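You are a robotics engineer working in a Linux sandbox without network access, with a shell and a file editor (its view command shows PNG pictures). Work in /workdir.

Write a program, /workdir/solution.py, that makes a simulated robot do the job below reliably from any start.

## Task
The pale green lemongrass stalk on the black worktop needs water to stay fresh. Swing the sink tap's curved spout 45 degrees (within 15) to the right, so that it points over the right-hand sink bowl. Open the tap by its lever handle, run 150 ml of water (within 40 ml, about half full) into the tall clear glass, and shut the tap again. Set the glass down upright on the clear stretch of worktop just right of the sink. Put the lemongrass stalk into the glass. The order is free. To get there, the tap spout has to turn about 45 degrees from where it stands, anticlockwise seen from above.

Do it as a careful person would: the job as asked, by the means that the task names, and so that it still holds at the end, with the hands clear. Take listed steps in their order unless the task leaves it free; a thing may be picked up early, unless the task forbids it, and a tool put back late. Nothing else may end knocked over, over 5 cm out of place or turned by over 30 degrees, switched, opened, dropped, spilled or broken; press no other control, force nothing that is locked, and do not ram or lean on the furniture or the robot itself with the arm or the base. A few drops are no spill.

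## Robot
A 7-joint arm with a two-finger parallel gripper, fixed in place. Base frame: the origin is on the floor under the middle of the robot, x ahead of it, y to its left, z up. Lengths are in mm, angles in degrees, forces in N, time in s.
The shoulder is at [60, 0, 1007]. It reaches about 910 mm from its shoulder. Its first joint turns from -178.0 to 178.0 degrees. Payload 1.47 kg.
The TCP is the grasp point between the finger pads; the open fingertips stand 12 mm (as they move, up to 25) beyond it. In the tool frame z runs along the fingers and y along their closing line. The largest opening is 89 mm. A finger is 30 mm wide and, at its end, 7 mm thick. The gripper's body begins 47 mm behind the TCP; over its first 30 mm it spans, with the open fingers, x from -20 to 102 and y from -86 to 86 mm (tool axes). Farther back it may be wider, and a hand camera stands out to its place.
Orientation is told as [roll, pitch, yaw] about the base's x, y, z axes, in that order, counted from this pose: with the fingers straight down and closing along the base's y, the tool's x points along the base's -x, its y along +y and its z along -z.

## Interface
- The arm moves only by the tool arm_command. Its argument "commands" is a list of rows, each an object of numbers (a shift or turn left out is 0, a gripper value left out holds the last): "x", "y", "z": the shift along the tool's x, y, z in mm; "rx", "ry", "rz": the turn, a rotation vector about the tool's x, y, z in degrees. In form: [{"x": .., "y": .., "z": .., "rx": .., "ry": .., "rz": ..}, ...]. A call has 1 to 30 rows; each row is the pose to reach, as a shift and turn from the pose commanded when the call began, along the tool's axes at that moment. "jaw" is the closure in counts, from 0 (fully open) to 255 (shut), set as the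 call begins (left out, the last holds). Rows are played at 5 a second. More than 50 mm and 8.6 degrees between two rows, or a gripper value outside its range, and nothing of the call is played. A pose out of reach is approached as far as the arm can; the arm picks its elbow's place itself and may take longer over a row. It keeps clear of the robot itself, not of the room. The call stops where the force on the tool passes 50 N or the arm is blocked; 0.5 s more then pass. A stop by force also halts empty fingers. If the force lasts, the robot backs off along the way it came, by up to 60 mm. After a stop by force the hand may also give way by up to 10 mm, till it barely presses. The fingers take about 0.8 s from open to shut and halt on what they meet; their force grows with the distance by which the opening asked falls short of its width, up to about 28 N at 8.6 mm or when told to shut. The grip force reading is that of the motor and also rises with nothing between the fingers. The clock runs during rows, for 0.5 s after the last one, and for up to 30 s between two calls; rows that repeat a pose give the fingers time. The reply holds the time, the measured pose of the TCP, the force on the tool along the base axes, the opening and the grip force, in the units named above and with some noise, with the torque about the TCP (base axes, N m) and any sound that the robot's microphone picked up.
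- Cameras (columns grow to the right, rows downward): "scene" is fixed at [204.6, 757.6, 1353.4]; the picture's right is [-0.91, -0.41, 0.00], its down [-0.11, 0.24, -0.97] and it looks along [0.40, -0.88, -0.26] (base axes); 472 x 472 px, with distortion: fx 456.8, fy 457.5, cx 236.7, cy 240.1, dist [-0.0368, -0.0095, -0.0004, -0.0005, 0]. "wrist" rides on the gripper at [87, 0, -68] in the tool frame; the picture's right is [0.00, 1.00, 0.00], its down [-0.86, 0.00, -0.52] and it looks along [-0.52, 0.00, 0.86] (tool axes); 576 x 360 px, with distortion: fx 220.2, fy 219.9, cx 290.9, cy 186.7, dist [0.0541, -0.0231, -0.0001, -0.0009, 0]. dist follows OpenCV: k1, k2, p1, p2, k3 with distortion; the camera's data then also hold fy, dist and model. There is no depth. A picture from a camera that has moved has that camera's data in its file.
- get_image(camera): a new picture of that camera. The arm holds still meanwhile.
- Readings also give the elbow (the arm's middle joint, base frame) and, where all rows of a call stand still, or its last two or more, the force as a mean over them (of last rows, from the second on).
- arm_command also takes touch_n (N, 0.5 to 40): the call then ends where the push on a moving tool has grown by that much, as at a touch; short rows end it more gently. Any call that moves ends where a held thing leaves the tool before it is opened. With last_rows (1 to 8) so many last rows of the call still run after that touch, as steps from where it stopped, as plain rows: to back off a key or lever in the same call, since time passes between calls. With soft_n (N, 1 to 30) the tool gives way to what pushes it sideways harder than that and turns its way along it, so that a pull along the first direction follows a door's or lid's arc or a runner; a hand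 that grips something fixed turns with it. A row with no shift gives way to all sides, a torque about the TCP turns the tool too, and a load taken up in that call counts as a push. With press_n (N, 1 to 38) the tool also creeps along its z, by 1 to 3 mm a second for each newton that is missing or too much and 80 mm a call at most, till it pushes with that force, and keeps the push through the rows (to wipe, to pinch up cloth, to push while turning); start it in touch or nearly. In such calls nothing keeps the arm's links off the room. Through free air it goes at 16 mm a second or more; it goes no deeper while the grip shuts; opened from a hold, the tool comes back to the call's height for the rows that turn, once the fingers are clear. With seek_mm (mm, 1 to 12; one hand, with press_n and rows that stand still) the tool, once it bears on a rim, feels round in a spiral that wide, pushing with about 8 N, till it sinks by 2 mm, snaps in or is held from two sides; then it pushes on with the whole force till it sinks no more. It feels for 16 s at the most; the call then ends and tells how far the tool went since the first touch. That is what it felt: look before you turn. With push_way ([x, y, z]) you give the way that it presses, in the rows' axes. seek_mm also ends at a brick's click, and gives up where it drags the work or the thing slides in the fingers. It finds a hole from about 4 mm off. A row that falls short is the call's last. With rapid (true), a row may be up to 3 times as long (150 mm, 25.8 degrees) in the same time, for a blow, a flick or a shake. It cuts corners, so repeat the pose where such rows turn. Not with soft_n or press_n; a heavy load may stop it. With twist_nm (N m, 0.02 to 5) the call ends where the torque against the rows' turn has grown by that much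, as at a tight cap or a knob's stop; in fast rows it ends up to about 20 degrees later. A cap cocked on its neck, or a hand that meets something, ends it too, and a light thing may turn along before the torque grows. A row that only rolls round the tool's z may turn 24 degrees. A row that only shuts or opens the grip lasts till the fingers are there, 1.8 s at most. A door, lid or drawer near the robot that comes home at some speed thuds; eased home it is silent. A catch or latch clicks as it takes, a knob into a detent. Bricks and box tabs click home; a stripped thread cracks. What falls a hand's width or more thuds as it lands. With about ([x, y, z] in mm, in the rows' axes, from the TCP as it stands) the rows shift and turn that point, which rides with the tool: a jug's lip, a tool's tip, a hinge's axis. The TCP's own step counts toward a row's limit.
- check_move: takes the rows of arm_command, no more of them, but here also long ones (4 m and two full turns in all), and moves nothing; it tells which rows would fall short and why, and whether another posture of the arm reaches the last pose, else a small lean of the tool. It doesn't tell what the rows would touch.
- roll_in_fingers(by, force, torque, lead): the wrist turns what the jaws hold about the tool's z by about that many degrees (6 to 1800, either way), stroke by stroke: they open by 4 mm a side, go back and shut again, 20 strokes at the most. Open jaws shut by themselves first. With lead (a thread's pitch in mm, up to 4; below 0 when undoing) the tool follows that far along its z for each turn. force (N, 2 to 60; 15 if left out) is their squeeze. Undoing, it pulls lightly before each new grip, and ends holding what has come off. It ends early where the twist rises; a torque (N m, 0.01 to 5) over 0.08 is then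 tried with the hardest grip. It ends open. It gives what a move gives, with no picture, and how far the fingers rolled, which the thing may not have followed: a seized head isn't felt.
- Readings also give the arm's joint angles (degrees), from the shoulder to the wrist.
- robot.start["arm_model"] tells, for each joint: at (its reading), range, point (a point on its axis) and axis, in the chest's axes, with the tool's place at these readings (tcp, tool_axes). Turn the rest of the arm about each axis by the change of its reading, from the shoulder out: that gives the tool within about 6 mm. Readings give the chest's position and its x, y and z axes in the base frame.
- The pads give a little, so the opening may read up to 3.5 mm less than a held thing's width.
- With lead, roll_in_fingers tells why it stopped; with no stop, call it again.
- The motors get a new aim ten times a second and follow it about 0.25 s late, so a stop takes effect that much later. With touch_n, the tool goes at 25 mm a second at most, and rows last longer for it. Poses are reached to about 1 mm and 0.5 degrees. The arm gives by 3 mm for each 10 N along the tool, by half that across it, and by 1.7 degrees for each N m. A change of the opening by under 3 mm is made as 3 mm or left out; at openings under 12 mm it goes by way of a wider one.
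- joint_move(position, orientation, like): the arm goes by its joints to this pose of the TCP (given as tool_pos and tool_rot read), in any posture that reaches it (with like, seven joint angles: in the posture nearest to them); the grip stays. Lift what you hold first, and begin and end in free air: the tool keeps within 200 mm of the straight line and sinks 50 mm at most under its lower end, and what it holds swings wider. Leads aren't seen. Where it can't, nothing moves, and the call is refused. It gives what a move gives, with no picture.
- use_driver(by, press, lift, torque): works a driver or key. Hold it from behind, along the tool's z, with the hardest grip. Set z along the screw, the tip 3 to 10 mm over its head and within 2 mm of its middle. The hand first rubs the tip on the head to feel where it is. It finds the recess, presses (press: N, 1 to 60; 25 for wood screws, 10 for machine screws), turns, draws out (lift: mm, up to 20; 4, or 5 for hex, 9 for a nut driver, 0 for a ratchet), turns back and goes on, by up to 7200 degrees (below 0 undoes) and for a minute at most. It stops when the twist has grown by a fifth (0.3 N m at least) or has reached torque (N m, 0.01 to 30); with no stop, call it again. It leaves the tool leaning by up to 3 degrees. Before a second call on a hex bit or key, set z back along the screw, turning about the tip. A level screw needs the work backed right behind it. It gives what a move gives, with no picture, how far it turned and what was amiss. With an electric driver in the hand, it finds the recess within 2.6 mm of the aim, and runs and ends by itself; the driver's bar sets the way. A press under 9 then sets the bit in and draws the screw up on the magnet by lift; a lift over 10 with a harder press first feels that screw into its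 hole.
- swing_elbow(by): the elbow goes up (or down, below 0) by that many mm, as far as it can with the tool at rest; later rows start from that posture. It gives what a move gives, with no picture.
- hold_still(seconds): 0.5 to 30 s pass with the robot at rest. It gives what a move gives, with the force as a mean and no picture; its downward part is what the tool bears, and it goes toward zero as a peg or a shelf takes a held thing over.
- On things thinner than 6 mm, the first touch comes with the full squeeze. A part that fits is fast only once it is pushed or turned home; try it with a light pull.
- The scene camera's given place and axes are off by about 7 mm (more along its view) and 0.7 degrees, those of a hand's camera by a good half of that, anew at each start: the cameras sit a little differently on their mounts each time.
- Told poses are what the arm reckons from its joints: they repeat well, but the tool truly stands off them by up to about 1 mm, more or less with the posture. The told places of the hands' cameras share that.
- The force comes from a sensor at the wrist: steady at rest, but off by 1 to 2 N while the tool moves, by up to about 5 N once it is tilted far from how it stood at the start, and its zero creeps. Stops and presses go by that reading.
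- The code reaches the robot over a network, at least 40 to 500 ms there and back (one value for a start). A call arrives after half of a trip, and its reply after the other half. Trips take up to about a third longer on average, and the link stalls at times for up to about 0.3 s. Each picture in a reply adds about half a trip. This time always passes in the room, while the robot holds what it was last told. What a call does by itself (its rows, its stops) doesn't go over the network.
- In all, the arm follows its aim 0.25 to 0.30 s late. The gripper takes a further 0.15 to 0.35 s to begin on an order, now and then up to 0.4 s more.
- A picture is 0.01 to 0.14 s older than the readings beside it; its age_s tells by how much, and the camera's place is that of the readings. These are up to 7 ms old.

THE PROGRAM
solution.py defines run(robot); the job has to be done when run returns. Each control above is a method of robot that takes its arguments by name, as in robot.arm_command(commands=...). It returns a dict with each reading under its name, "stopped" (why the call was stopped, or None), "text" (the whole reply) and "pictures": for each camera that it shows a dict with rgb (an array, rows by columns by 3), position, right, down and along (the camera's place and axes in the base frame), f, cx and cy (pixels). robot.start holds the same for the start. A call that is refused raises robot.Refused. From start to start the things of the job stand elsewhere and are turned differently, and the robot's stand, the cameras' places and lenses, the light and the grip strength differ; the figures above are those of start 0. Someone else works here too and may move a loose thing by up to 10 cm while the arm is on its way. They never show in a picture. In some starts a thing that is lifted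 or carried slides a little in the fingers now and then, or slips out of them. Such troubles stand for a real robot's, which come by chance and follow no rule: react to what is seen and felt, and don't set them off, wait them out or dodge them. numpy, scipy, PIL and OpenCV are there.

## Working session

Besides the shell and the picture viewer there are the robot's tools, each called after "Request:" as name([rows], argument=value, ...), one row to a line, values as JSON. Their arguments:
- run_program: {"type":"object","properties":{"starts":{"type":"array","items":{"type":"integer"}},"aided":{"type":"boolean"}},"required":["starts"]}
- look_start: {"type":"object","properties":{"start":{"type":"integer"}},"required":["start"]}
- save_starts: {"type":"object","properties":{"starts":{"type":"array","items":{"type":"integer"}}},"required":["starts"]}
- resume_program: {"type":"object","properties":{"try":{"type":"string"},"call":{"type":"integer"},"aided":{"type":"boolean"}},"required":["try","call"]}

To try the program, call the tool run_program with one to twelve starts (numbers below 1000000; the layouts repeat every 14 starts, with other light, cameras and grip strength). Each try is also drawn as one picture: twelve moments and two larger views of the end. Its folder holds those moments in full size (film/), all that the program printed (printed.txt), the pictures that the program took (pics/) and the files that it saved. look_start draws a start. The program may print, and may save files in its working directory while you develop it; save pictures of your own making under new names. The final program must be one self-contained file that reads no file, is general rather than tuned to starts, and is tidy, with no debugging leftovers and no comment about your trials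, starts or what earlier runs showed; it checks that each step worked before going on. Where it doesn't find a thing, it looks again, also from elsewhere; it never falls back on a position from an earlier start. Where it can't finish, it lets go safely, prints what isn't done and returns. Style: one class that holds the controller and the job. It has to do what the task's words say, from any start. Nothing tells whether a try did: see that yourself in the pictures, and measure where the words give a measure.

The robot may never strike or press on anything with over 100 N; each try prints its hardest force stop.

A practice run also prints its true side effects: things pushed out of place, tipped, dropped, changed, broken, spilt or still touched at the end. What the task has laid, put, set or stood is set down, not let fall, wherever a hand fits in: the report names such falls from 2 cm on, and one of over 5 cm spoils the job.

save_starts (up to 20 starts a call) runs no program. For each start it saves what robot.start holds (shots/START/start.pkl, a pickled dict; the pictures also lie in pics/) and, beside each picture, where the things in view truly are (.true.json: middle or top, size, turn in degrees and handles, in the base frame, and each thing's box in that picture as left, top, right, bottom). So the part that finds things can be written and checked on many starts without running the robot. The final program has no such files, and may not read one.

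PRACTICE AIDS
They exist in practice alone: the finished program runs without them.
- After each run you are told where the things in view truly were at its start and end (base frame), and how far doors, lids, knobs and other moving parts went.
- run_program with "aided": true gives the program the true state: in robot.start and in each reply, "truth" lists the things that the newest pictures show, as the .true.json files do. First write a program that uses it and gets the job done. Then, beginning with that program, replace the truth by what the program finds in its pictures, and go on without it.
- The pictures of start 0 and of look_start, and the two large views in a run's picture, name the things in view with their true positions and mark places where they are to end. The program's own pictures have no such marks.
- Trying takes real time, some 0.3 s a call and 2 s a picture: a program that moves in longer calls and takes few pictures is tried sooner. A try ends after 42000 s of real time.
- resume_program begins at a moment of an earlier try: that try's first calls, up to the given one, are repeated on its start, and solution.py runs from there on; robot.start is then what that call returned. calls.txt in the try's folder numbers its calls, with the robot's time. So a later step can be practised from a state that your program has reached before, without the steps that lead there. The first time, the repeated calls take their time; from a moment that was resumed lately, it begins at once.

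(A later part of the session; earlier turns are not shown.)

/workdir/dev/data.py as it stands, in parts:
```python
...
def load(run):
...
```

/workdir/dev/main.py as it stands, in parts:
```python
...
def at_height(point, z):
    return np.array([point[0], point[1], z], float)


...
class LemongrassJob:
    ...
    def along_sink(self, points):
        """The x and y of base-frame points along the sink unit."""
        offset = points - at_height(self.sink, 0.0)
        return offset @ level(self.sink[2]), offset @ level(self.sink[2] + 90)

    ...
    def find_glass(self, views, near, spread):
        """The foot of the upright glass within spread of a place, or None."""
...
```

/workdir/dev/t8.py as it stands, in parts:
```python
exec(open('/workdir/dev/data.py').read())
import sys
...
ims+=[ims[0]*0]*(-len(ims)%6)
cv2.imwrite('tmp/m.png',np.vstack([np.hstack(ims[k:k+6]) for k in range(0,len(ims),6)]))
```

Request:
run_program(starts=[148,149,150,151,152,153,154,155,156,157,158,159])

```text
start 148: the program ran to its end; ended at 221 s after 100 calls; force stops 0; side effects: none; picture: runs/028_start148/film.png
truly, at the start (base frame, mm): tap spout middle [682.0, 262.0, 1142.0], turned to 0.0 degrees (shut 0.0, open 60.0); tall glass middle [450.0, -417.0, 933.0], turned -153.0 degrees; worktop beside the sink top [450.0, -470.0, 870.0], turned -90.0 degrees; lemongrass stalk middle [441.0, -588.0, 877.0], turned -175.0 degrees
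truly, at the end (base frame, mm): tap spout middle [710.0, 202.0, 1142.0], turned to 49.7 degrees (shut 0.0, open 60.0); tall glass middle [483.0, -422.0, 933.0], turned -152.0 degrees; worktop beside the sink top [450.0, -470.0, 870.0], turned -90.0 degrees; lemongrass stalk middle [497.0, -436.0, 987.0], turned 130.0 degrees; soap dispenser pump middle [703.0, -401.0, 1028.0], slid to -0.0 (shut 0.0, open 13.0); red colander middle [450.0, -780.0, 943.0], turned -90.0 degrees; pink basin middle [450.0, -780.0, 926.0], turned -90.0 degrees; soap dispenser middle [700.0, -410.0, 938.0], turned -110.0 degrees; utensil holder middle [730.0, -710.0, 970.0], turned -90.0 degrees; round board middle [835.0, -470.0, 1004.0], turned -90.0 degrees
truly, parts that move: tap spout turns from 0 (shut) to 60 (open) degrees: 0 at the start, 0 to 49.7 on the way, 49.7 at the end; tap lever turns from 0 (shut) to 40 (open) degrees: 0 at the start, 0 to 15.1 on the way, 0.1 at the end; soap dispenser pump slides from 0 (shut) to 13 (open) mm: -0 at the start, -0 to -0 on the way, -0 at the end
Done, with about 146 ml in the glass.

start 149: the program ran to its end; ended at 258 s after 111 calls; force stops 0; side effects: none; picture: runs/028_start149/film.png
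truly, at the start (base frame, mm): tap spout middle [732.0, 212.0, 1142.0], turned to 0.0 degrees (shut 0.0, open 60.0); tall glass middle [471.0, -415.0, 933.0], turned -75.0 degrees; worktop beside the sink top [500.0, -520.0, 870.0], turned -90.0 degrees; lemongrass stalk middle [327.0, -580.0, 877.0], turned -97.0 degrees
truly, at the end (base frame, mm): tap spout middle [759.0, 153.0, 1142.0], turned to 48.7 degrees (shut 0.0, open 60.0); tall glass middle [503.0, -525.0, 933.0], turned -72.0 degrees; worktop beside the sink top [500.0, -520.0, 870.0], turned -90.0 degrees; lemongrass stalk middle [515.0, -541.0, 987.0], turned -50.0 degrees; soap dispenser pump middle [753.0, -451.0, 1028.0], slid to -0.0 (shut 0.0, open 13.0); red colander middle [500.0, -830.0, 943.0], turned -90.0 degrees; pink basin middle [500.0, -830.0, 926.0], turned -90.0 degrees; soap dispenser middle [750.0, -460.0, 938.0], turned -110.0 degrees; utensil holder middle [780.0, -760.0, 970.0], turned -90.0 degrees; round board middle [885.0, -520.0, 1004.0], turned -90.0 degrees
truly, parts that move: tap spout turns from 0 (shut) to 60 (open) degrees: 0 at the start, -0.3 to 48.8 on the way, 48.7 at the end; soap dispenser pump slides from 0 (shut) to 13 (open) mm: -0 at the start, -0 to -0 on the way, -0 at the end; tap lever turns from 0 (shut) to 40 (open) degrees: 0 at the start, 0 to 15.1 on the way, 0 at the end; basin cupboard right door turns from 0 (shut) to 100 (open) degrees: 0 at the start, 0 to 0 on the way, 0 at the end
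fill_glass: the glass slipped out of the fingers
Done, with about 158 ml in the glass.

start 150: the program ran to its end; ended at 249 s after 116 calls; force stops 0; side effects: none; picture: runs/028_start150/film.png
truly, at the start (base frame, mm): tap spout middle [732.0, 212.0, 1142.0], turned to 0.0 degrees (shut 0.0, open 60.0); tall glass middle [536.0, -426.0, 933.0], turned -138.0 degrees; worktop beside the sink top [500.0, -520.0, 870.0], turned -90.0 degrees; lemongrass stalk middle [363.0, -639.0, 877.0], turned 172.0 degrees
truly, at the end (base frame, mm): tap spout middle [759.0, 153.0, 1142.0], turned to 49.0 degrees (shut 0.0, open 60.0); tall glass middle [499.0, -522.0, 933.0], turned -127.0 degrees; worktop beside the sink top [500.0, -520.0, 870.0], turned -90.0 degrees; lemongrass stalk middle [516.0, -535.0, 987.0], turned -37.0 degrees; soap dispenser pump middle [753.0, -451.0, 1028.0], slid to -0.0 (shut 0.0, open 13.0); red colander middle [500.0, -830.0, 943.0], turned -90.0 degrees; pink basin middle [500.0, -830.0, 926.0], turned -90.0 degrees; soap dispenser middle [750.0, -460.0, 938.0], turned -110.0 degrees; utensil holder middle [780.0, -760.0, 970.0], turned -90.0 degrees; round board middle [885.0, -520.0, 1004.0], turned -90.0 degrees
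truly, parts that move: tap spout turns from 0 (shut) to 60 (open) degrees: 0 at the start, -0.3 to 49.1 on the way, 49 at the end; soap dispenser pump slides from 0 (shut) to 13 (open) mm: -0 at the start, -0 to -0 on the way, -0 at the end; tap lever turns from 0 (shut) to 40 (open) degrees: 0 at the start, 0 to 14.9 on the way, 0.1 at the end; basin cupboard right door turns from 0 (shut) to 100 (open) degrees: 0 at the start, 0 to 0 on the way, 0 at the end
fill_glass: the glass slipped out of the fingers
Done, with about 152 ml in the glass.

start 151: the program ran to its end; ended at 210 s after 103 calls; force stops 0; side effects: none; picture: runs/028_start151/film.png
truly, at the start (base frame, mm): tap spout middle [732.0, 212.0, 1142.0], turned to 0.0 degrees (shut 0.0, open 60.0); tall glass middle [662.0, -395.0, 933.0], turned -1.0 degrees; worktop beside the sink top [500.0, -520.0, 870.0], turned -90.0 degrees; lemongrass stalk middle [425.0, -576.0, 877.0], turned 10.0 degrees
truly, at the end (base frame, mm): tap spout middle [759.0, 153.0, 1142.0], turned to 49.0 degrees (shut 0.0, open 60.0); tall glass middle [566.0, -444.0, 933.0], turned -16.0 degrees; worktop beside the sink top [500.0, -520.0, 870.0], turned -90.0 degrees; lemongrass stalk middle [580.0, -460.0, 987.0], turned -45.0 degrees; red colander middle [500.0, -830.0, 943.0], turned -90.0 degrees; pink basin middle [500.0, -830.0, 926.0], turned -90.0 degrees
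truly, parts that move: tap spout turns from 0 (shut) to 60 (open) degrees: 0 at the start, -0.4 to 49 on the way, 49 at the end; soap dispenser pump slides from 0 (shut) to 13 (open) mm: -0 at the start, -0 to -0 on the way, -0 at the end; tap lever turns from 0 (shut) to 40 (open) degrees: 0 at the start, 0 to 15.3 on the way, 0.2 at the end
Done, with about 158 ml in the glass.

start 152: the program ran to its end; ended at 228 s after 100 calls; force stops 0; side effects: none; picture: runs/028_start152/film.png
truly, at the start (base frame, mm): tap spout middle [682.0, 212.0, 1142.0], turned to 0.0 degrees (shut 0.0, open 60.0); tall glass middle [594.0, -554.0, 933.0], turned -7.0 degrees; worktop beside the sink top [450.0, -520.0, 870.0], turned -90.0 degrees; lemongrass stalk middle [402.0, -574.0, 877.0], turned 31.0 degrees
truly, at the end (base frame, mm): tap spout middle [709.0, 153.0, 1142.0], turned to 49.5 degrees (shut 0.0, open 60.0); tall glass middle [548.0, -597.0, 933.0], turned -41.0 degrees; worktop beside the sink top [450.0, -520.0, 870.0], turned -90.0 degrees; lemongrass stalk middle [565.0, -611.0, 987.0], turned -41.0 degrees; soap dispenser pump middle [703.0, -451.0, 1028.0], slid to -0.0 (shut 0.0, open 13.0); red colander middle [450.0, -830.0, 943.0], turned -90.0 degrees; pink basin middle [450.0, -830.0, 926.0], turned -90.0 degrees; soap dispenser middle [700.0, -460.0, 938.0], turned -110.0 degrees; utensil holder middle [730.0, -760.0, 970.0], turned -90.0 degrees; round board middle [835.0, -520.0, 1004.0], turned -90.0 degrees
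truly, parts that move: tap spout turns from 0 (shut) to 60 (open) degrees: 0 at the start, -0.4 to 49.5 on the way, 49.5 at the end; tap lever turns from 0 (shut) to 40 (open) degrees: 0 at the start, 0 to 15.4 on the way, 0.1 at the end; soap dispenser pump slides from 0 (shut) to 13 (open) mm: -0 at the start, -0 to -0 on the way, -0 at the end
Done, with about 152 ml in the glass.

start 153: the program ran to its end; ended at 216 s after 101 calls; force stops 0; side effects: none; picture: runs/028_start153/film.png
truly, at the start (base frame, mm): tap spout middle [732.0, 262.0, 1142.0], turned to 0.0 degrees (shut 0.0, open 60.0); tall glass middle [566.0, -563.0, 933.0], turned 79.0 degrees; worktop beside the sink top [500.0, -470.0, 870.0], turned -90.0 degrees; lemongrass stalk middle [478.0, -353.0, 878.0], turned -56.0 degrees
truly, at the end (base frame, mm): tap spout middle [759.0, 203.0, 1142.0], turned to 49.3 degrees (shut 0.0, open 60.0); tall glass middle [468.0, -519.0, 933.0], turned 105.0 degrees; worktop beside the sink top [500.0, -470.0, 870.0], turned -90.0 degrees; lemongrass stalk middle [481.0, -534.0, 987.0], turned -51.0 degrees; soap dispenser pump middle [753.0, -401.0, 1028.0], slid to -0.0 (shut 0.0, open 13.0); red colander middle [500.0, -780.0, 943.0], turned -90.0 degrees; pink basin middle [500.0, -780.0, 926.0], turned -90.0 degrees; soap dispenser middle [750.0, -410.0, 938.0], turned -110.0 degrees; utensil holder middle [780.0, -710.0, 970.0], turned -90.0 degrees; round board middle [885.0, -470.0, 1004.0], turned -90.0 degrees
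truly, parts that move: tap spout turns from 0 (shut) to 60 (open) degrees: 0 at the start, -0.2 to 49.3 on the way, 49.3 at the end; soap dispenser pump slides from 0 (shut) to 13 (open) mm: -0 at the start, -0 to -0 on the way, -0 at the end; tap lever turns from 0 (shut) to 40 (open) degrees: 0 at the start, 0 to 15.2 on the way, 0.2 at the end
Done, with about 155 ml in the glass.

start 154: the program ran to its end; ended at 246 s after 100 calls; force stops 0; side effects: none; picture: runs/028_start154/film.png
truly, at the start (base frame, mm): tap spout middle [732.0, 262.0, 1142.0], turned to 0.0 degrees (shut 0.0, open 60.0); tall glass middle [577.0, -453.0, 933.0], turned 16.0 degrees; worktop beside the sink top [500.0, -470.0, 870.0], turned -90.0 degrees; lemongrass stalk middle [335.0, -392.0, 877.0], turned 79.0 degrees
truly, at the end (base frame, mm): tap spout middle [758.0, 204.0, 1142.0], turned to 48.5 degrees (shut 0.0, open 60.0); tall glass middle [500.0, -467.0, 933.0], turned 10.0 degrees; worktop beside the sink top [500.0, -470.0, 870.0], turned -90.0 degrees; lemongrass stalk middle [516.0, -481.0, 987.0], turned -44.0 degrees; soap dispenser pump middle [753.0, -401.0, 1028.0], slid to -0.0 (shut 0.0, open 13.0); red colander middle [500.0, -780.0, 943.0], turned -90.0 degrees; pink basin middle [500.0, -780.0, 926.0], turned -90.0 degrees; soap dispenser middle [750.0, -410.0, 938.0], turned -110.0 degrees; utensil holder middle [780.0, -710.0, 970.0], turned -90.0 degrees; round board middle [885.0, -470.0, 1004.0], turned -90.0 degrees
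truly, parts that move: tap spout turns from 0 (shut) to 60 (open) degrees: 0 at the start, -0.7 to 48.5 on the way, 48.5 at the end; soap dispenser pump slides from 0 (shut) to 13 (open) mm: -0 at the start, -0 to -0 on the way, -0 at the end; tap lever turns from 0 (shut) to 40 (open) degrees: 0 at the start, 0 to 15.5 on the way, 0 at the end
Done, with about 149 ml in the glass.

start 155: the program ran to its end; ended at 234 s after 103 calls; force stops 0; side effects: none; picture: runs/028_start155/film.png
truly, at the start (base frame, mm): tap spout middle [732.0, 212.0, 1142.0], turned to 0.0 degrees (shut 0.0, open 60.0); tall glass middle [529.0, -558.0, 933.0], turned -143.0 degrees; worktop beside the sink top [500.0, -520.0, 870.0], turned -90.0 degrees; lemongrass stalk middle [355.0, -410.0, 877.0], turned 98.0 degrees
truly, at the end (base frame, mm): tap spout middle [759.0, 153.0, 1142.0], turned to 48.9 degrees (shut 0.0, open 60.0); tall glass middle [499.0, -519.0, 933.0], turned -143.0 degrees; worktop beside the sink top [500.0, -520.0, 870.0], turned -90.0 degrees; lemongrass stalk middle [512.0, -536.0, 987.0], turned -53.0 degrees; soap dispenser pump middle [753.0, -451.0, 1028.0], slid to -0.0 (shut 0.0, open 13.0); red colander middle [500.0, -830.0, 943.0], turned -90.0 degrees; pink basin middle [500.0, -830.0, 926.0], turned -90.0 degrees; soap dispenser middle [750.0, -460.0, 938.0], turned -110.0 degrees; utensil holder middle [780.0, -760.0, 970.0], turned -90.0 degrees; round board middle [885.0, -520.0, 1004.0], turned -90.0 degrees
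truly, parts that move: tap spout turns from 0 (shut) to 60 (open) degrees: 0 at the start, -0.1 to 48.9 on the way, 48.9 at the end; soap dispenser pump slides from 0 (shut) to 13 (open) mm: -0 at the start, -0 to -0 on the way, -0 at the end; tap lever turns from 0 (shut) to 40 (open) degrees: 0 at the start, 0 to 15 on the way, 0.1 at the end
Done, with about 155 ml in the glass.

start 156: the program ran to its end; ended at 258 s after 118 calls; force stops 0; side effects: none; picture: runs/028_start156/film.png
truly, at the start (base frame, mm): tap spout middle [782.0, 212.0, 1142.0], turned to 0.0 degrees (shut 0.0, open 60.0); tall glass middle [598.0, -375.0, 933.0], turned 33.0 degrees; worktop beside the sink top [550.0, -520.0, 870.0], turned -90.0 degrees; lemongrass stalk middle [393.0, -469.0, 877.0], turned 66.0 degrees
truly, at the end (base frame, mm): tap spout middle [809.0, 153.0, 1142.0], turned to 48.7 degrees (shut 0.0, open 60.0); tall glass middle [551.0, -519.0, 933.0], turned 21.0 degrees; worktop beside the sink top [550.0, -520.0, 870.0], turned -90.0 degrees; lemongrass stalk middle [564.0, -535.0, 987.0], turned -48.0 degrees; soap dispenser pump middle [803.0, -451.0, 1028.0], slid to -0.0 (shut 0.0, open 13.0); red colander middle [550.0, -830.0, 943.0], turned -90.0 degrees; pink basin middle [550.0, -830.0, 926.0], turned -90.0 degrees; soap dispenser middle [800.0, -460.0, 938.0], turned -110.0 degrees; utensil holder middle [830.0, -760.0, 970.0], turned -90.0 degrees; round board middle [935.0, -520.0, 1004.0], turned -90.0 degrees
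truly, parts that move: tap spout turns from 0 (shut) to 60 (open) degrees: 0 at the start, -0.3 to 48.7 on the way, 48.7 at the end; soap dispenser pump slides from 0 (shut) to 13 (open) mm: -0 at the start, -0 to -0 on the way, -0 at the end; tap lever turns from 0 (shut) to 40 (open) degrees: 0 at the start, 0 to 14.8 on the way, 0.1 at the end
place_stalk: the lemongrass slipped out of the fingers
Done, with about 155 ml in the glass.

start 157: the program ran to its end; ended at 208 s after 101 calls; force stops 0; side effects: none; picture: runs/028_start157/film.png
truly, at the start (base frame, mm): tap spout middle [732.0, 212.0, 1142.0], turned to 0.0 degrees (shut 0.0, open 60.0); tall glass middle [650.0, -381.0, 933.0], turned 54.0 degrees; worktop beside the sink top [500.0, -520.0, 870.0], turned -90.0 degrees; lemongrass stalk middle [447.0, -543.0, 877.0], turned 107.0 degrees
truly, at the end (base frame, mm): tap spout middle [759.0, 153.0, 1142.0], turned to 49.1 degrees (shut 0.0, open 60.0); tall glass middle [565.0, -521.0, 933.0], turned 25.0 degrees; worktop beside the sink top [500.0, -520.0, 870.0], turned -90.0 degrees; lemongrass stalk middle [578.0, -537.0, 987.0], turned -48.0 degrees; soap dispenser pump middle [753.0, -451.0, 1028.0], slid to -0.0 (shut 0.0, open 13.0); red colander middle [500.0, -830.0, 943.0], turned -90.0 degrees; pink basin middle [500.0, -830.0, 926.0], turned -90.0 degrees; soap dispenser middle [750.0, -460.0, 938.0], turned -110.0 degrees; utensil holder middle [780.0, -760.0, 970.0], turned -90.0 degrees; round board middle [885.0, -520.0, 1004.0], turned -90.0 degrees
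truly, parts that move: tap spout turns from 0 (shut) to 60 (open) degrees: 0 at the start, -0.1 to 49.2 on the way, 49.1 at the end; soap dispenser pump slides from 0 (shut) to 13 (open) mm: -0 at the start, -0 to -0 on the way, -0 at the end; tap lever turns from 0 (shut) to 40 (open) degrees: 0 at the start, 0 to 15.1 on the way, 0.1 at the end
Done, with about 155 ml in the glass.

start 158: the program ran to its end; ended at 233 s after 100 calls; force stops 0; side effects: none; picture: runs/028_start158/film.png
truly, at the start (base frame, mm): tap spout middle [732.0, 312.0, 1142.0], turned to 0.0 degrees (shut 0.0, open 60.0); tall glass middle [620.0, -521.0, 933.0], turned 12.0 degrees; worktop beside the sink top [500.0, -420.0, 870.0], turned -90.0 degrees; lemongrass stalk middle [359.0, -321.0, 877.0], turned -128.0 degrees
truly, at the end (base frame, mm): tap spout middle [759.0, 253.0, 1142.0], turned to 49.4 degrees (shut 0.0, open 60.0); tall glass middle [500.0, -420.0, 933.0], turned 25.0 degrees; worktop beside the sink top [500.0, -420.0, 870.0], turned -90.0 degrees; lemongrass stalk middle [515.0, -434.0, 987.0], turned -45.0 degrees; soap dispenser pump middle [753.0, -351.0, 1028.0], slid to -0.0 (shut 0.0, open 13.0); red colander middle [500.0, -730.0, 943.0], turned -90.0 degrees; pink basin middle [500.0, -730.0, 926.0], turned -90.0 degrees; soap dispenser middle [750.0, -360.0, 938.0], turned -110.0 degrees; utensil holder middle [780.0, -660.0, 970.0], turned -90.0 degrees; round board middle [885.0, -420.0, 1004.0], turned -90.0 degrees
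truly, parts that move: tap spout turns from 0 (shut) to 60 (open) degrees: 0 at the start, -0.3 to 49.4 on the way, 49.4 at the end; soap dispenser pump slides from 0 (shut) to 13 (open) mm: -0 at the start, -0 to -0 on the way, -0 at the end; tap lever turns from 0 (shut) to 40 (open) degrees: 0 at the start, 0 to 14.9 on the way, 0.1 at the end
Done, with about 152 ml in the glass.

start 159: the program ran to its end; ended at 244 s after 105 calls; force stops 0; side effects: none; picture: runs/028_start159/film.png
truly, at the start (base frame, mm): tap spout middle [732.0, 212.0, 1142.0], turned to 0.0 degrees (shut 0.0, open 60.0); tall glass middle [352.0, -625.0, 933.0], turned 19.0 degrees; worktop beside the sink top [500.0, -520.0, 870.0], turned -90.0 degrees; lemongrass stalk middle [518.0, -537.0, 877.0], turned -169.0 degrees
truly, at the end (base frame, mm): tap spout middle [758.0, 154.0, 1142.0], turned to 48.4 degrees (shut 0.0, open 60.0); tall glass middle [565.0, -592.0, 933.0], turned 42.0 degrees; worktop beside the sink top [500.0, -520.0, 870.0], turned -90.0 degrees; lemongrass stalk middle [579.0, -608.0, 987.0], turned -48.0 degrees; soap dispenser pump middle [753.0, -451.0, 1028.0], slid to -0.0 (shut 0.0, open 13.0); red colander middle [500.0, -830.0, 943.0], turned -90.0 degrees; pink basin middle [500.0, -830.0, 926.0], turned -90.0 degrees; soap dispenser middle [750.0, -460.0, 938.0], turned -110.0 degrees; utensil holder middle [780.0, -760.0, 970.0], turned -90.0 degrees; round board middle [885.0, -520.0, 1004.0], turned -90.0 degrees
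truly, parts that move: tap spout turns from 0 (shut) to 60 (open) degrees: 0 at the start, -0.5 to 48.4 on the way, 48.4 at the end; soap dispenser pump slides from 0 (shut) to 13 (open) mm: -0 at the start, -0 to -0 on the way, -0 at the end; tap lever turns from 0 (shut) to 40 (open) degrees: 0 at the start, 0 to 15.2 on the way, 0.1 at the end
Done, with about 158 ml in the glass.
```

```bash
cd /workdir && python3 dev/t8.py 028 | awk '{printf "%s:%s ",substr($1,15),$3}'; echo; cp tmp/m.png tmp/water.png; python3 - <<'E'
exec(open('/workdir/dev/data.py').read())
np.set_printoptions(precision=0,suppress=True,linewidth=170)
for s in (149,150):
    job,V=load(f'runs/028_start{s}')
    for v in V[6:12]:
        g=job.find_glass([v],at_height(v['tcp'],870),120) if v['tcp'][2]>1000 else None
        print(s,v['name'],np.array(job.along_sink(v['tcp'])),round(v['tcp'][2]),None if g is None else np.array(job.along_sink(g)))
ims=[]
for run in sorted(glob.glob('runs/028_start*')):
    im=cv2.imread(sorted(glob.glob(run+'/film/*.png'))[-1]); im=cv2.resize(im,(330,330),interpolation=cv2.INTER_AREA); cv2.putText(im,run[-3:],(3,16),0,.6,(0,255,255),2); ims.append(im)
cv2.imwrite('tmp/m.png',np.vstack([np.hstack(ims[k:k+4]) for k in range(0,12,4)]))
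E
```

```text
148:146 149:158 150:143 151:158 152:155 153:152 154:149 155:155 156:158 157:152 158:158 159:158 
149 029 [-340. -627.] 1046 [-339. -627.]
149 031 [-339. -627.] 1019 [-340. -626.]
149 040 [-323. -556.] 1045 [-323. -572.]
149 043 [-322. -573.] 1045 [-323. -572.]
149 045 [-324. -572.] 1020 [-324. -572.]
149 062 [-128. -154.] 875 None
150 029 [-273. -641.] 1045 [-286. -702.]
150 033 [-287. -703.] 1045 [-285. -704.]
150 036 [-285. -703.] 1020 [-285. -704.]
150 045 [-282. -651.] 1045 [-285. -672.]
150 047 [-284. -672.] 1046 [-285. -671.]
150 049 [-285. -671.] 1019 [-284. -671.]
```

View /workdir/tmp/water.png

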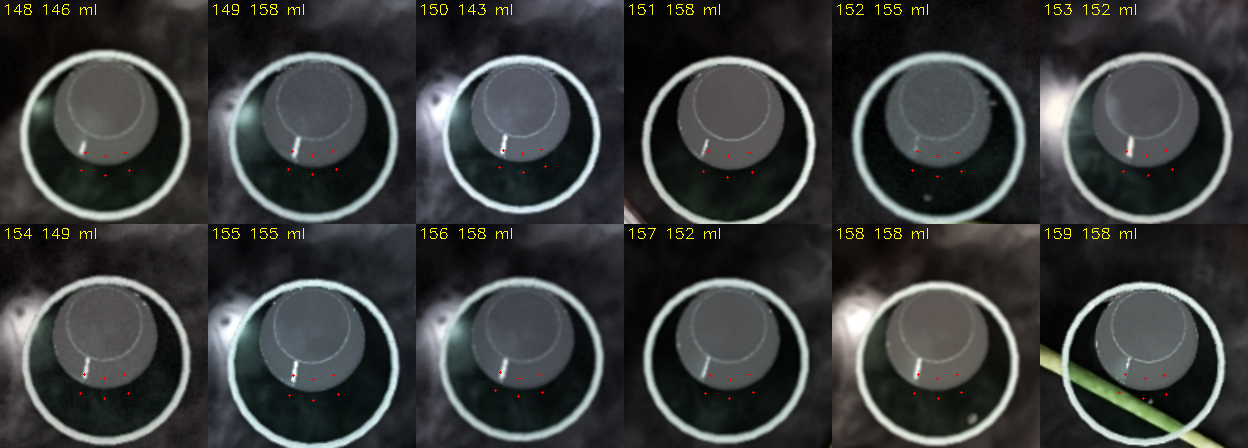

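View /workdir/tmp/m.png

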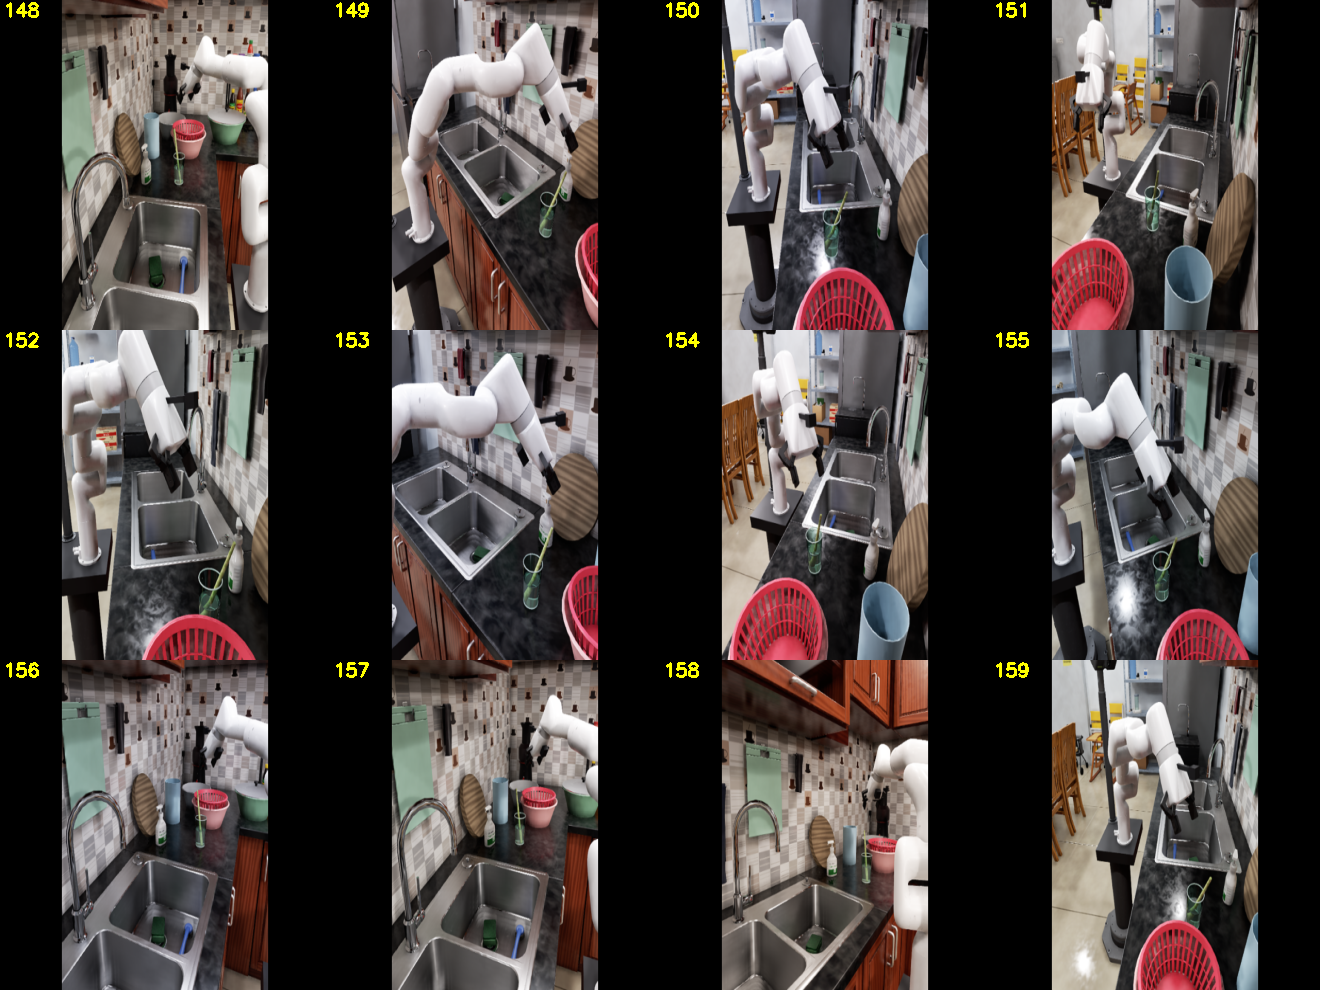

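```bash
cd /workdir && cmp solution.py runs/028_start159/solution.py && echo "solution.py is the version that was run"; awk 'length>120' solution.py | wc -l; grep -n "#" solution.py; grep -n "print(\|^import\|^from\|^class" solution.py
```

```text
solution.py is the version that was run
0
19:# The arm and the hand.
27:# The sink unit, measured from the tap's axis: x toward the wall, y to the left.
37:# The glass (its bright rings as radius and height) and the stalk.
46:# The job.
177:    # ------------------------------------------------------------------ seeing
517:    # ------------------------------------------------------------------ moving
638:    # ------------------------------------------------------------------ planning
736:    # ------------------------------------------------------------------ finding
805:    # ------------------------------------------------------------------ the tap
893:    # ------------------------------------------------------------------ the glass
1051:    # ------------------------------------------------------------------ the stalk
1140:    # ------------------------------------------------------------------ the job
7:import collections
8:import itertools
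10:import cv2
11:import numpy as np
12:from scipy import ndimage, optimize, stats
13:from scipy.spatial import cKDTree
14:from scipy.spatial.transform import Rotation
62:class Trouble(Exception):
147:class LemongrassJob:
1188:            print(f"{step.__name__}: {trouble}")
1205:        print("Not done: " + "; ".join(wanting) if wanting else f"Done, with about {self.water:.0f} ml in the glass.")
```

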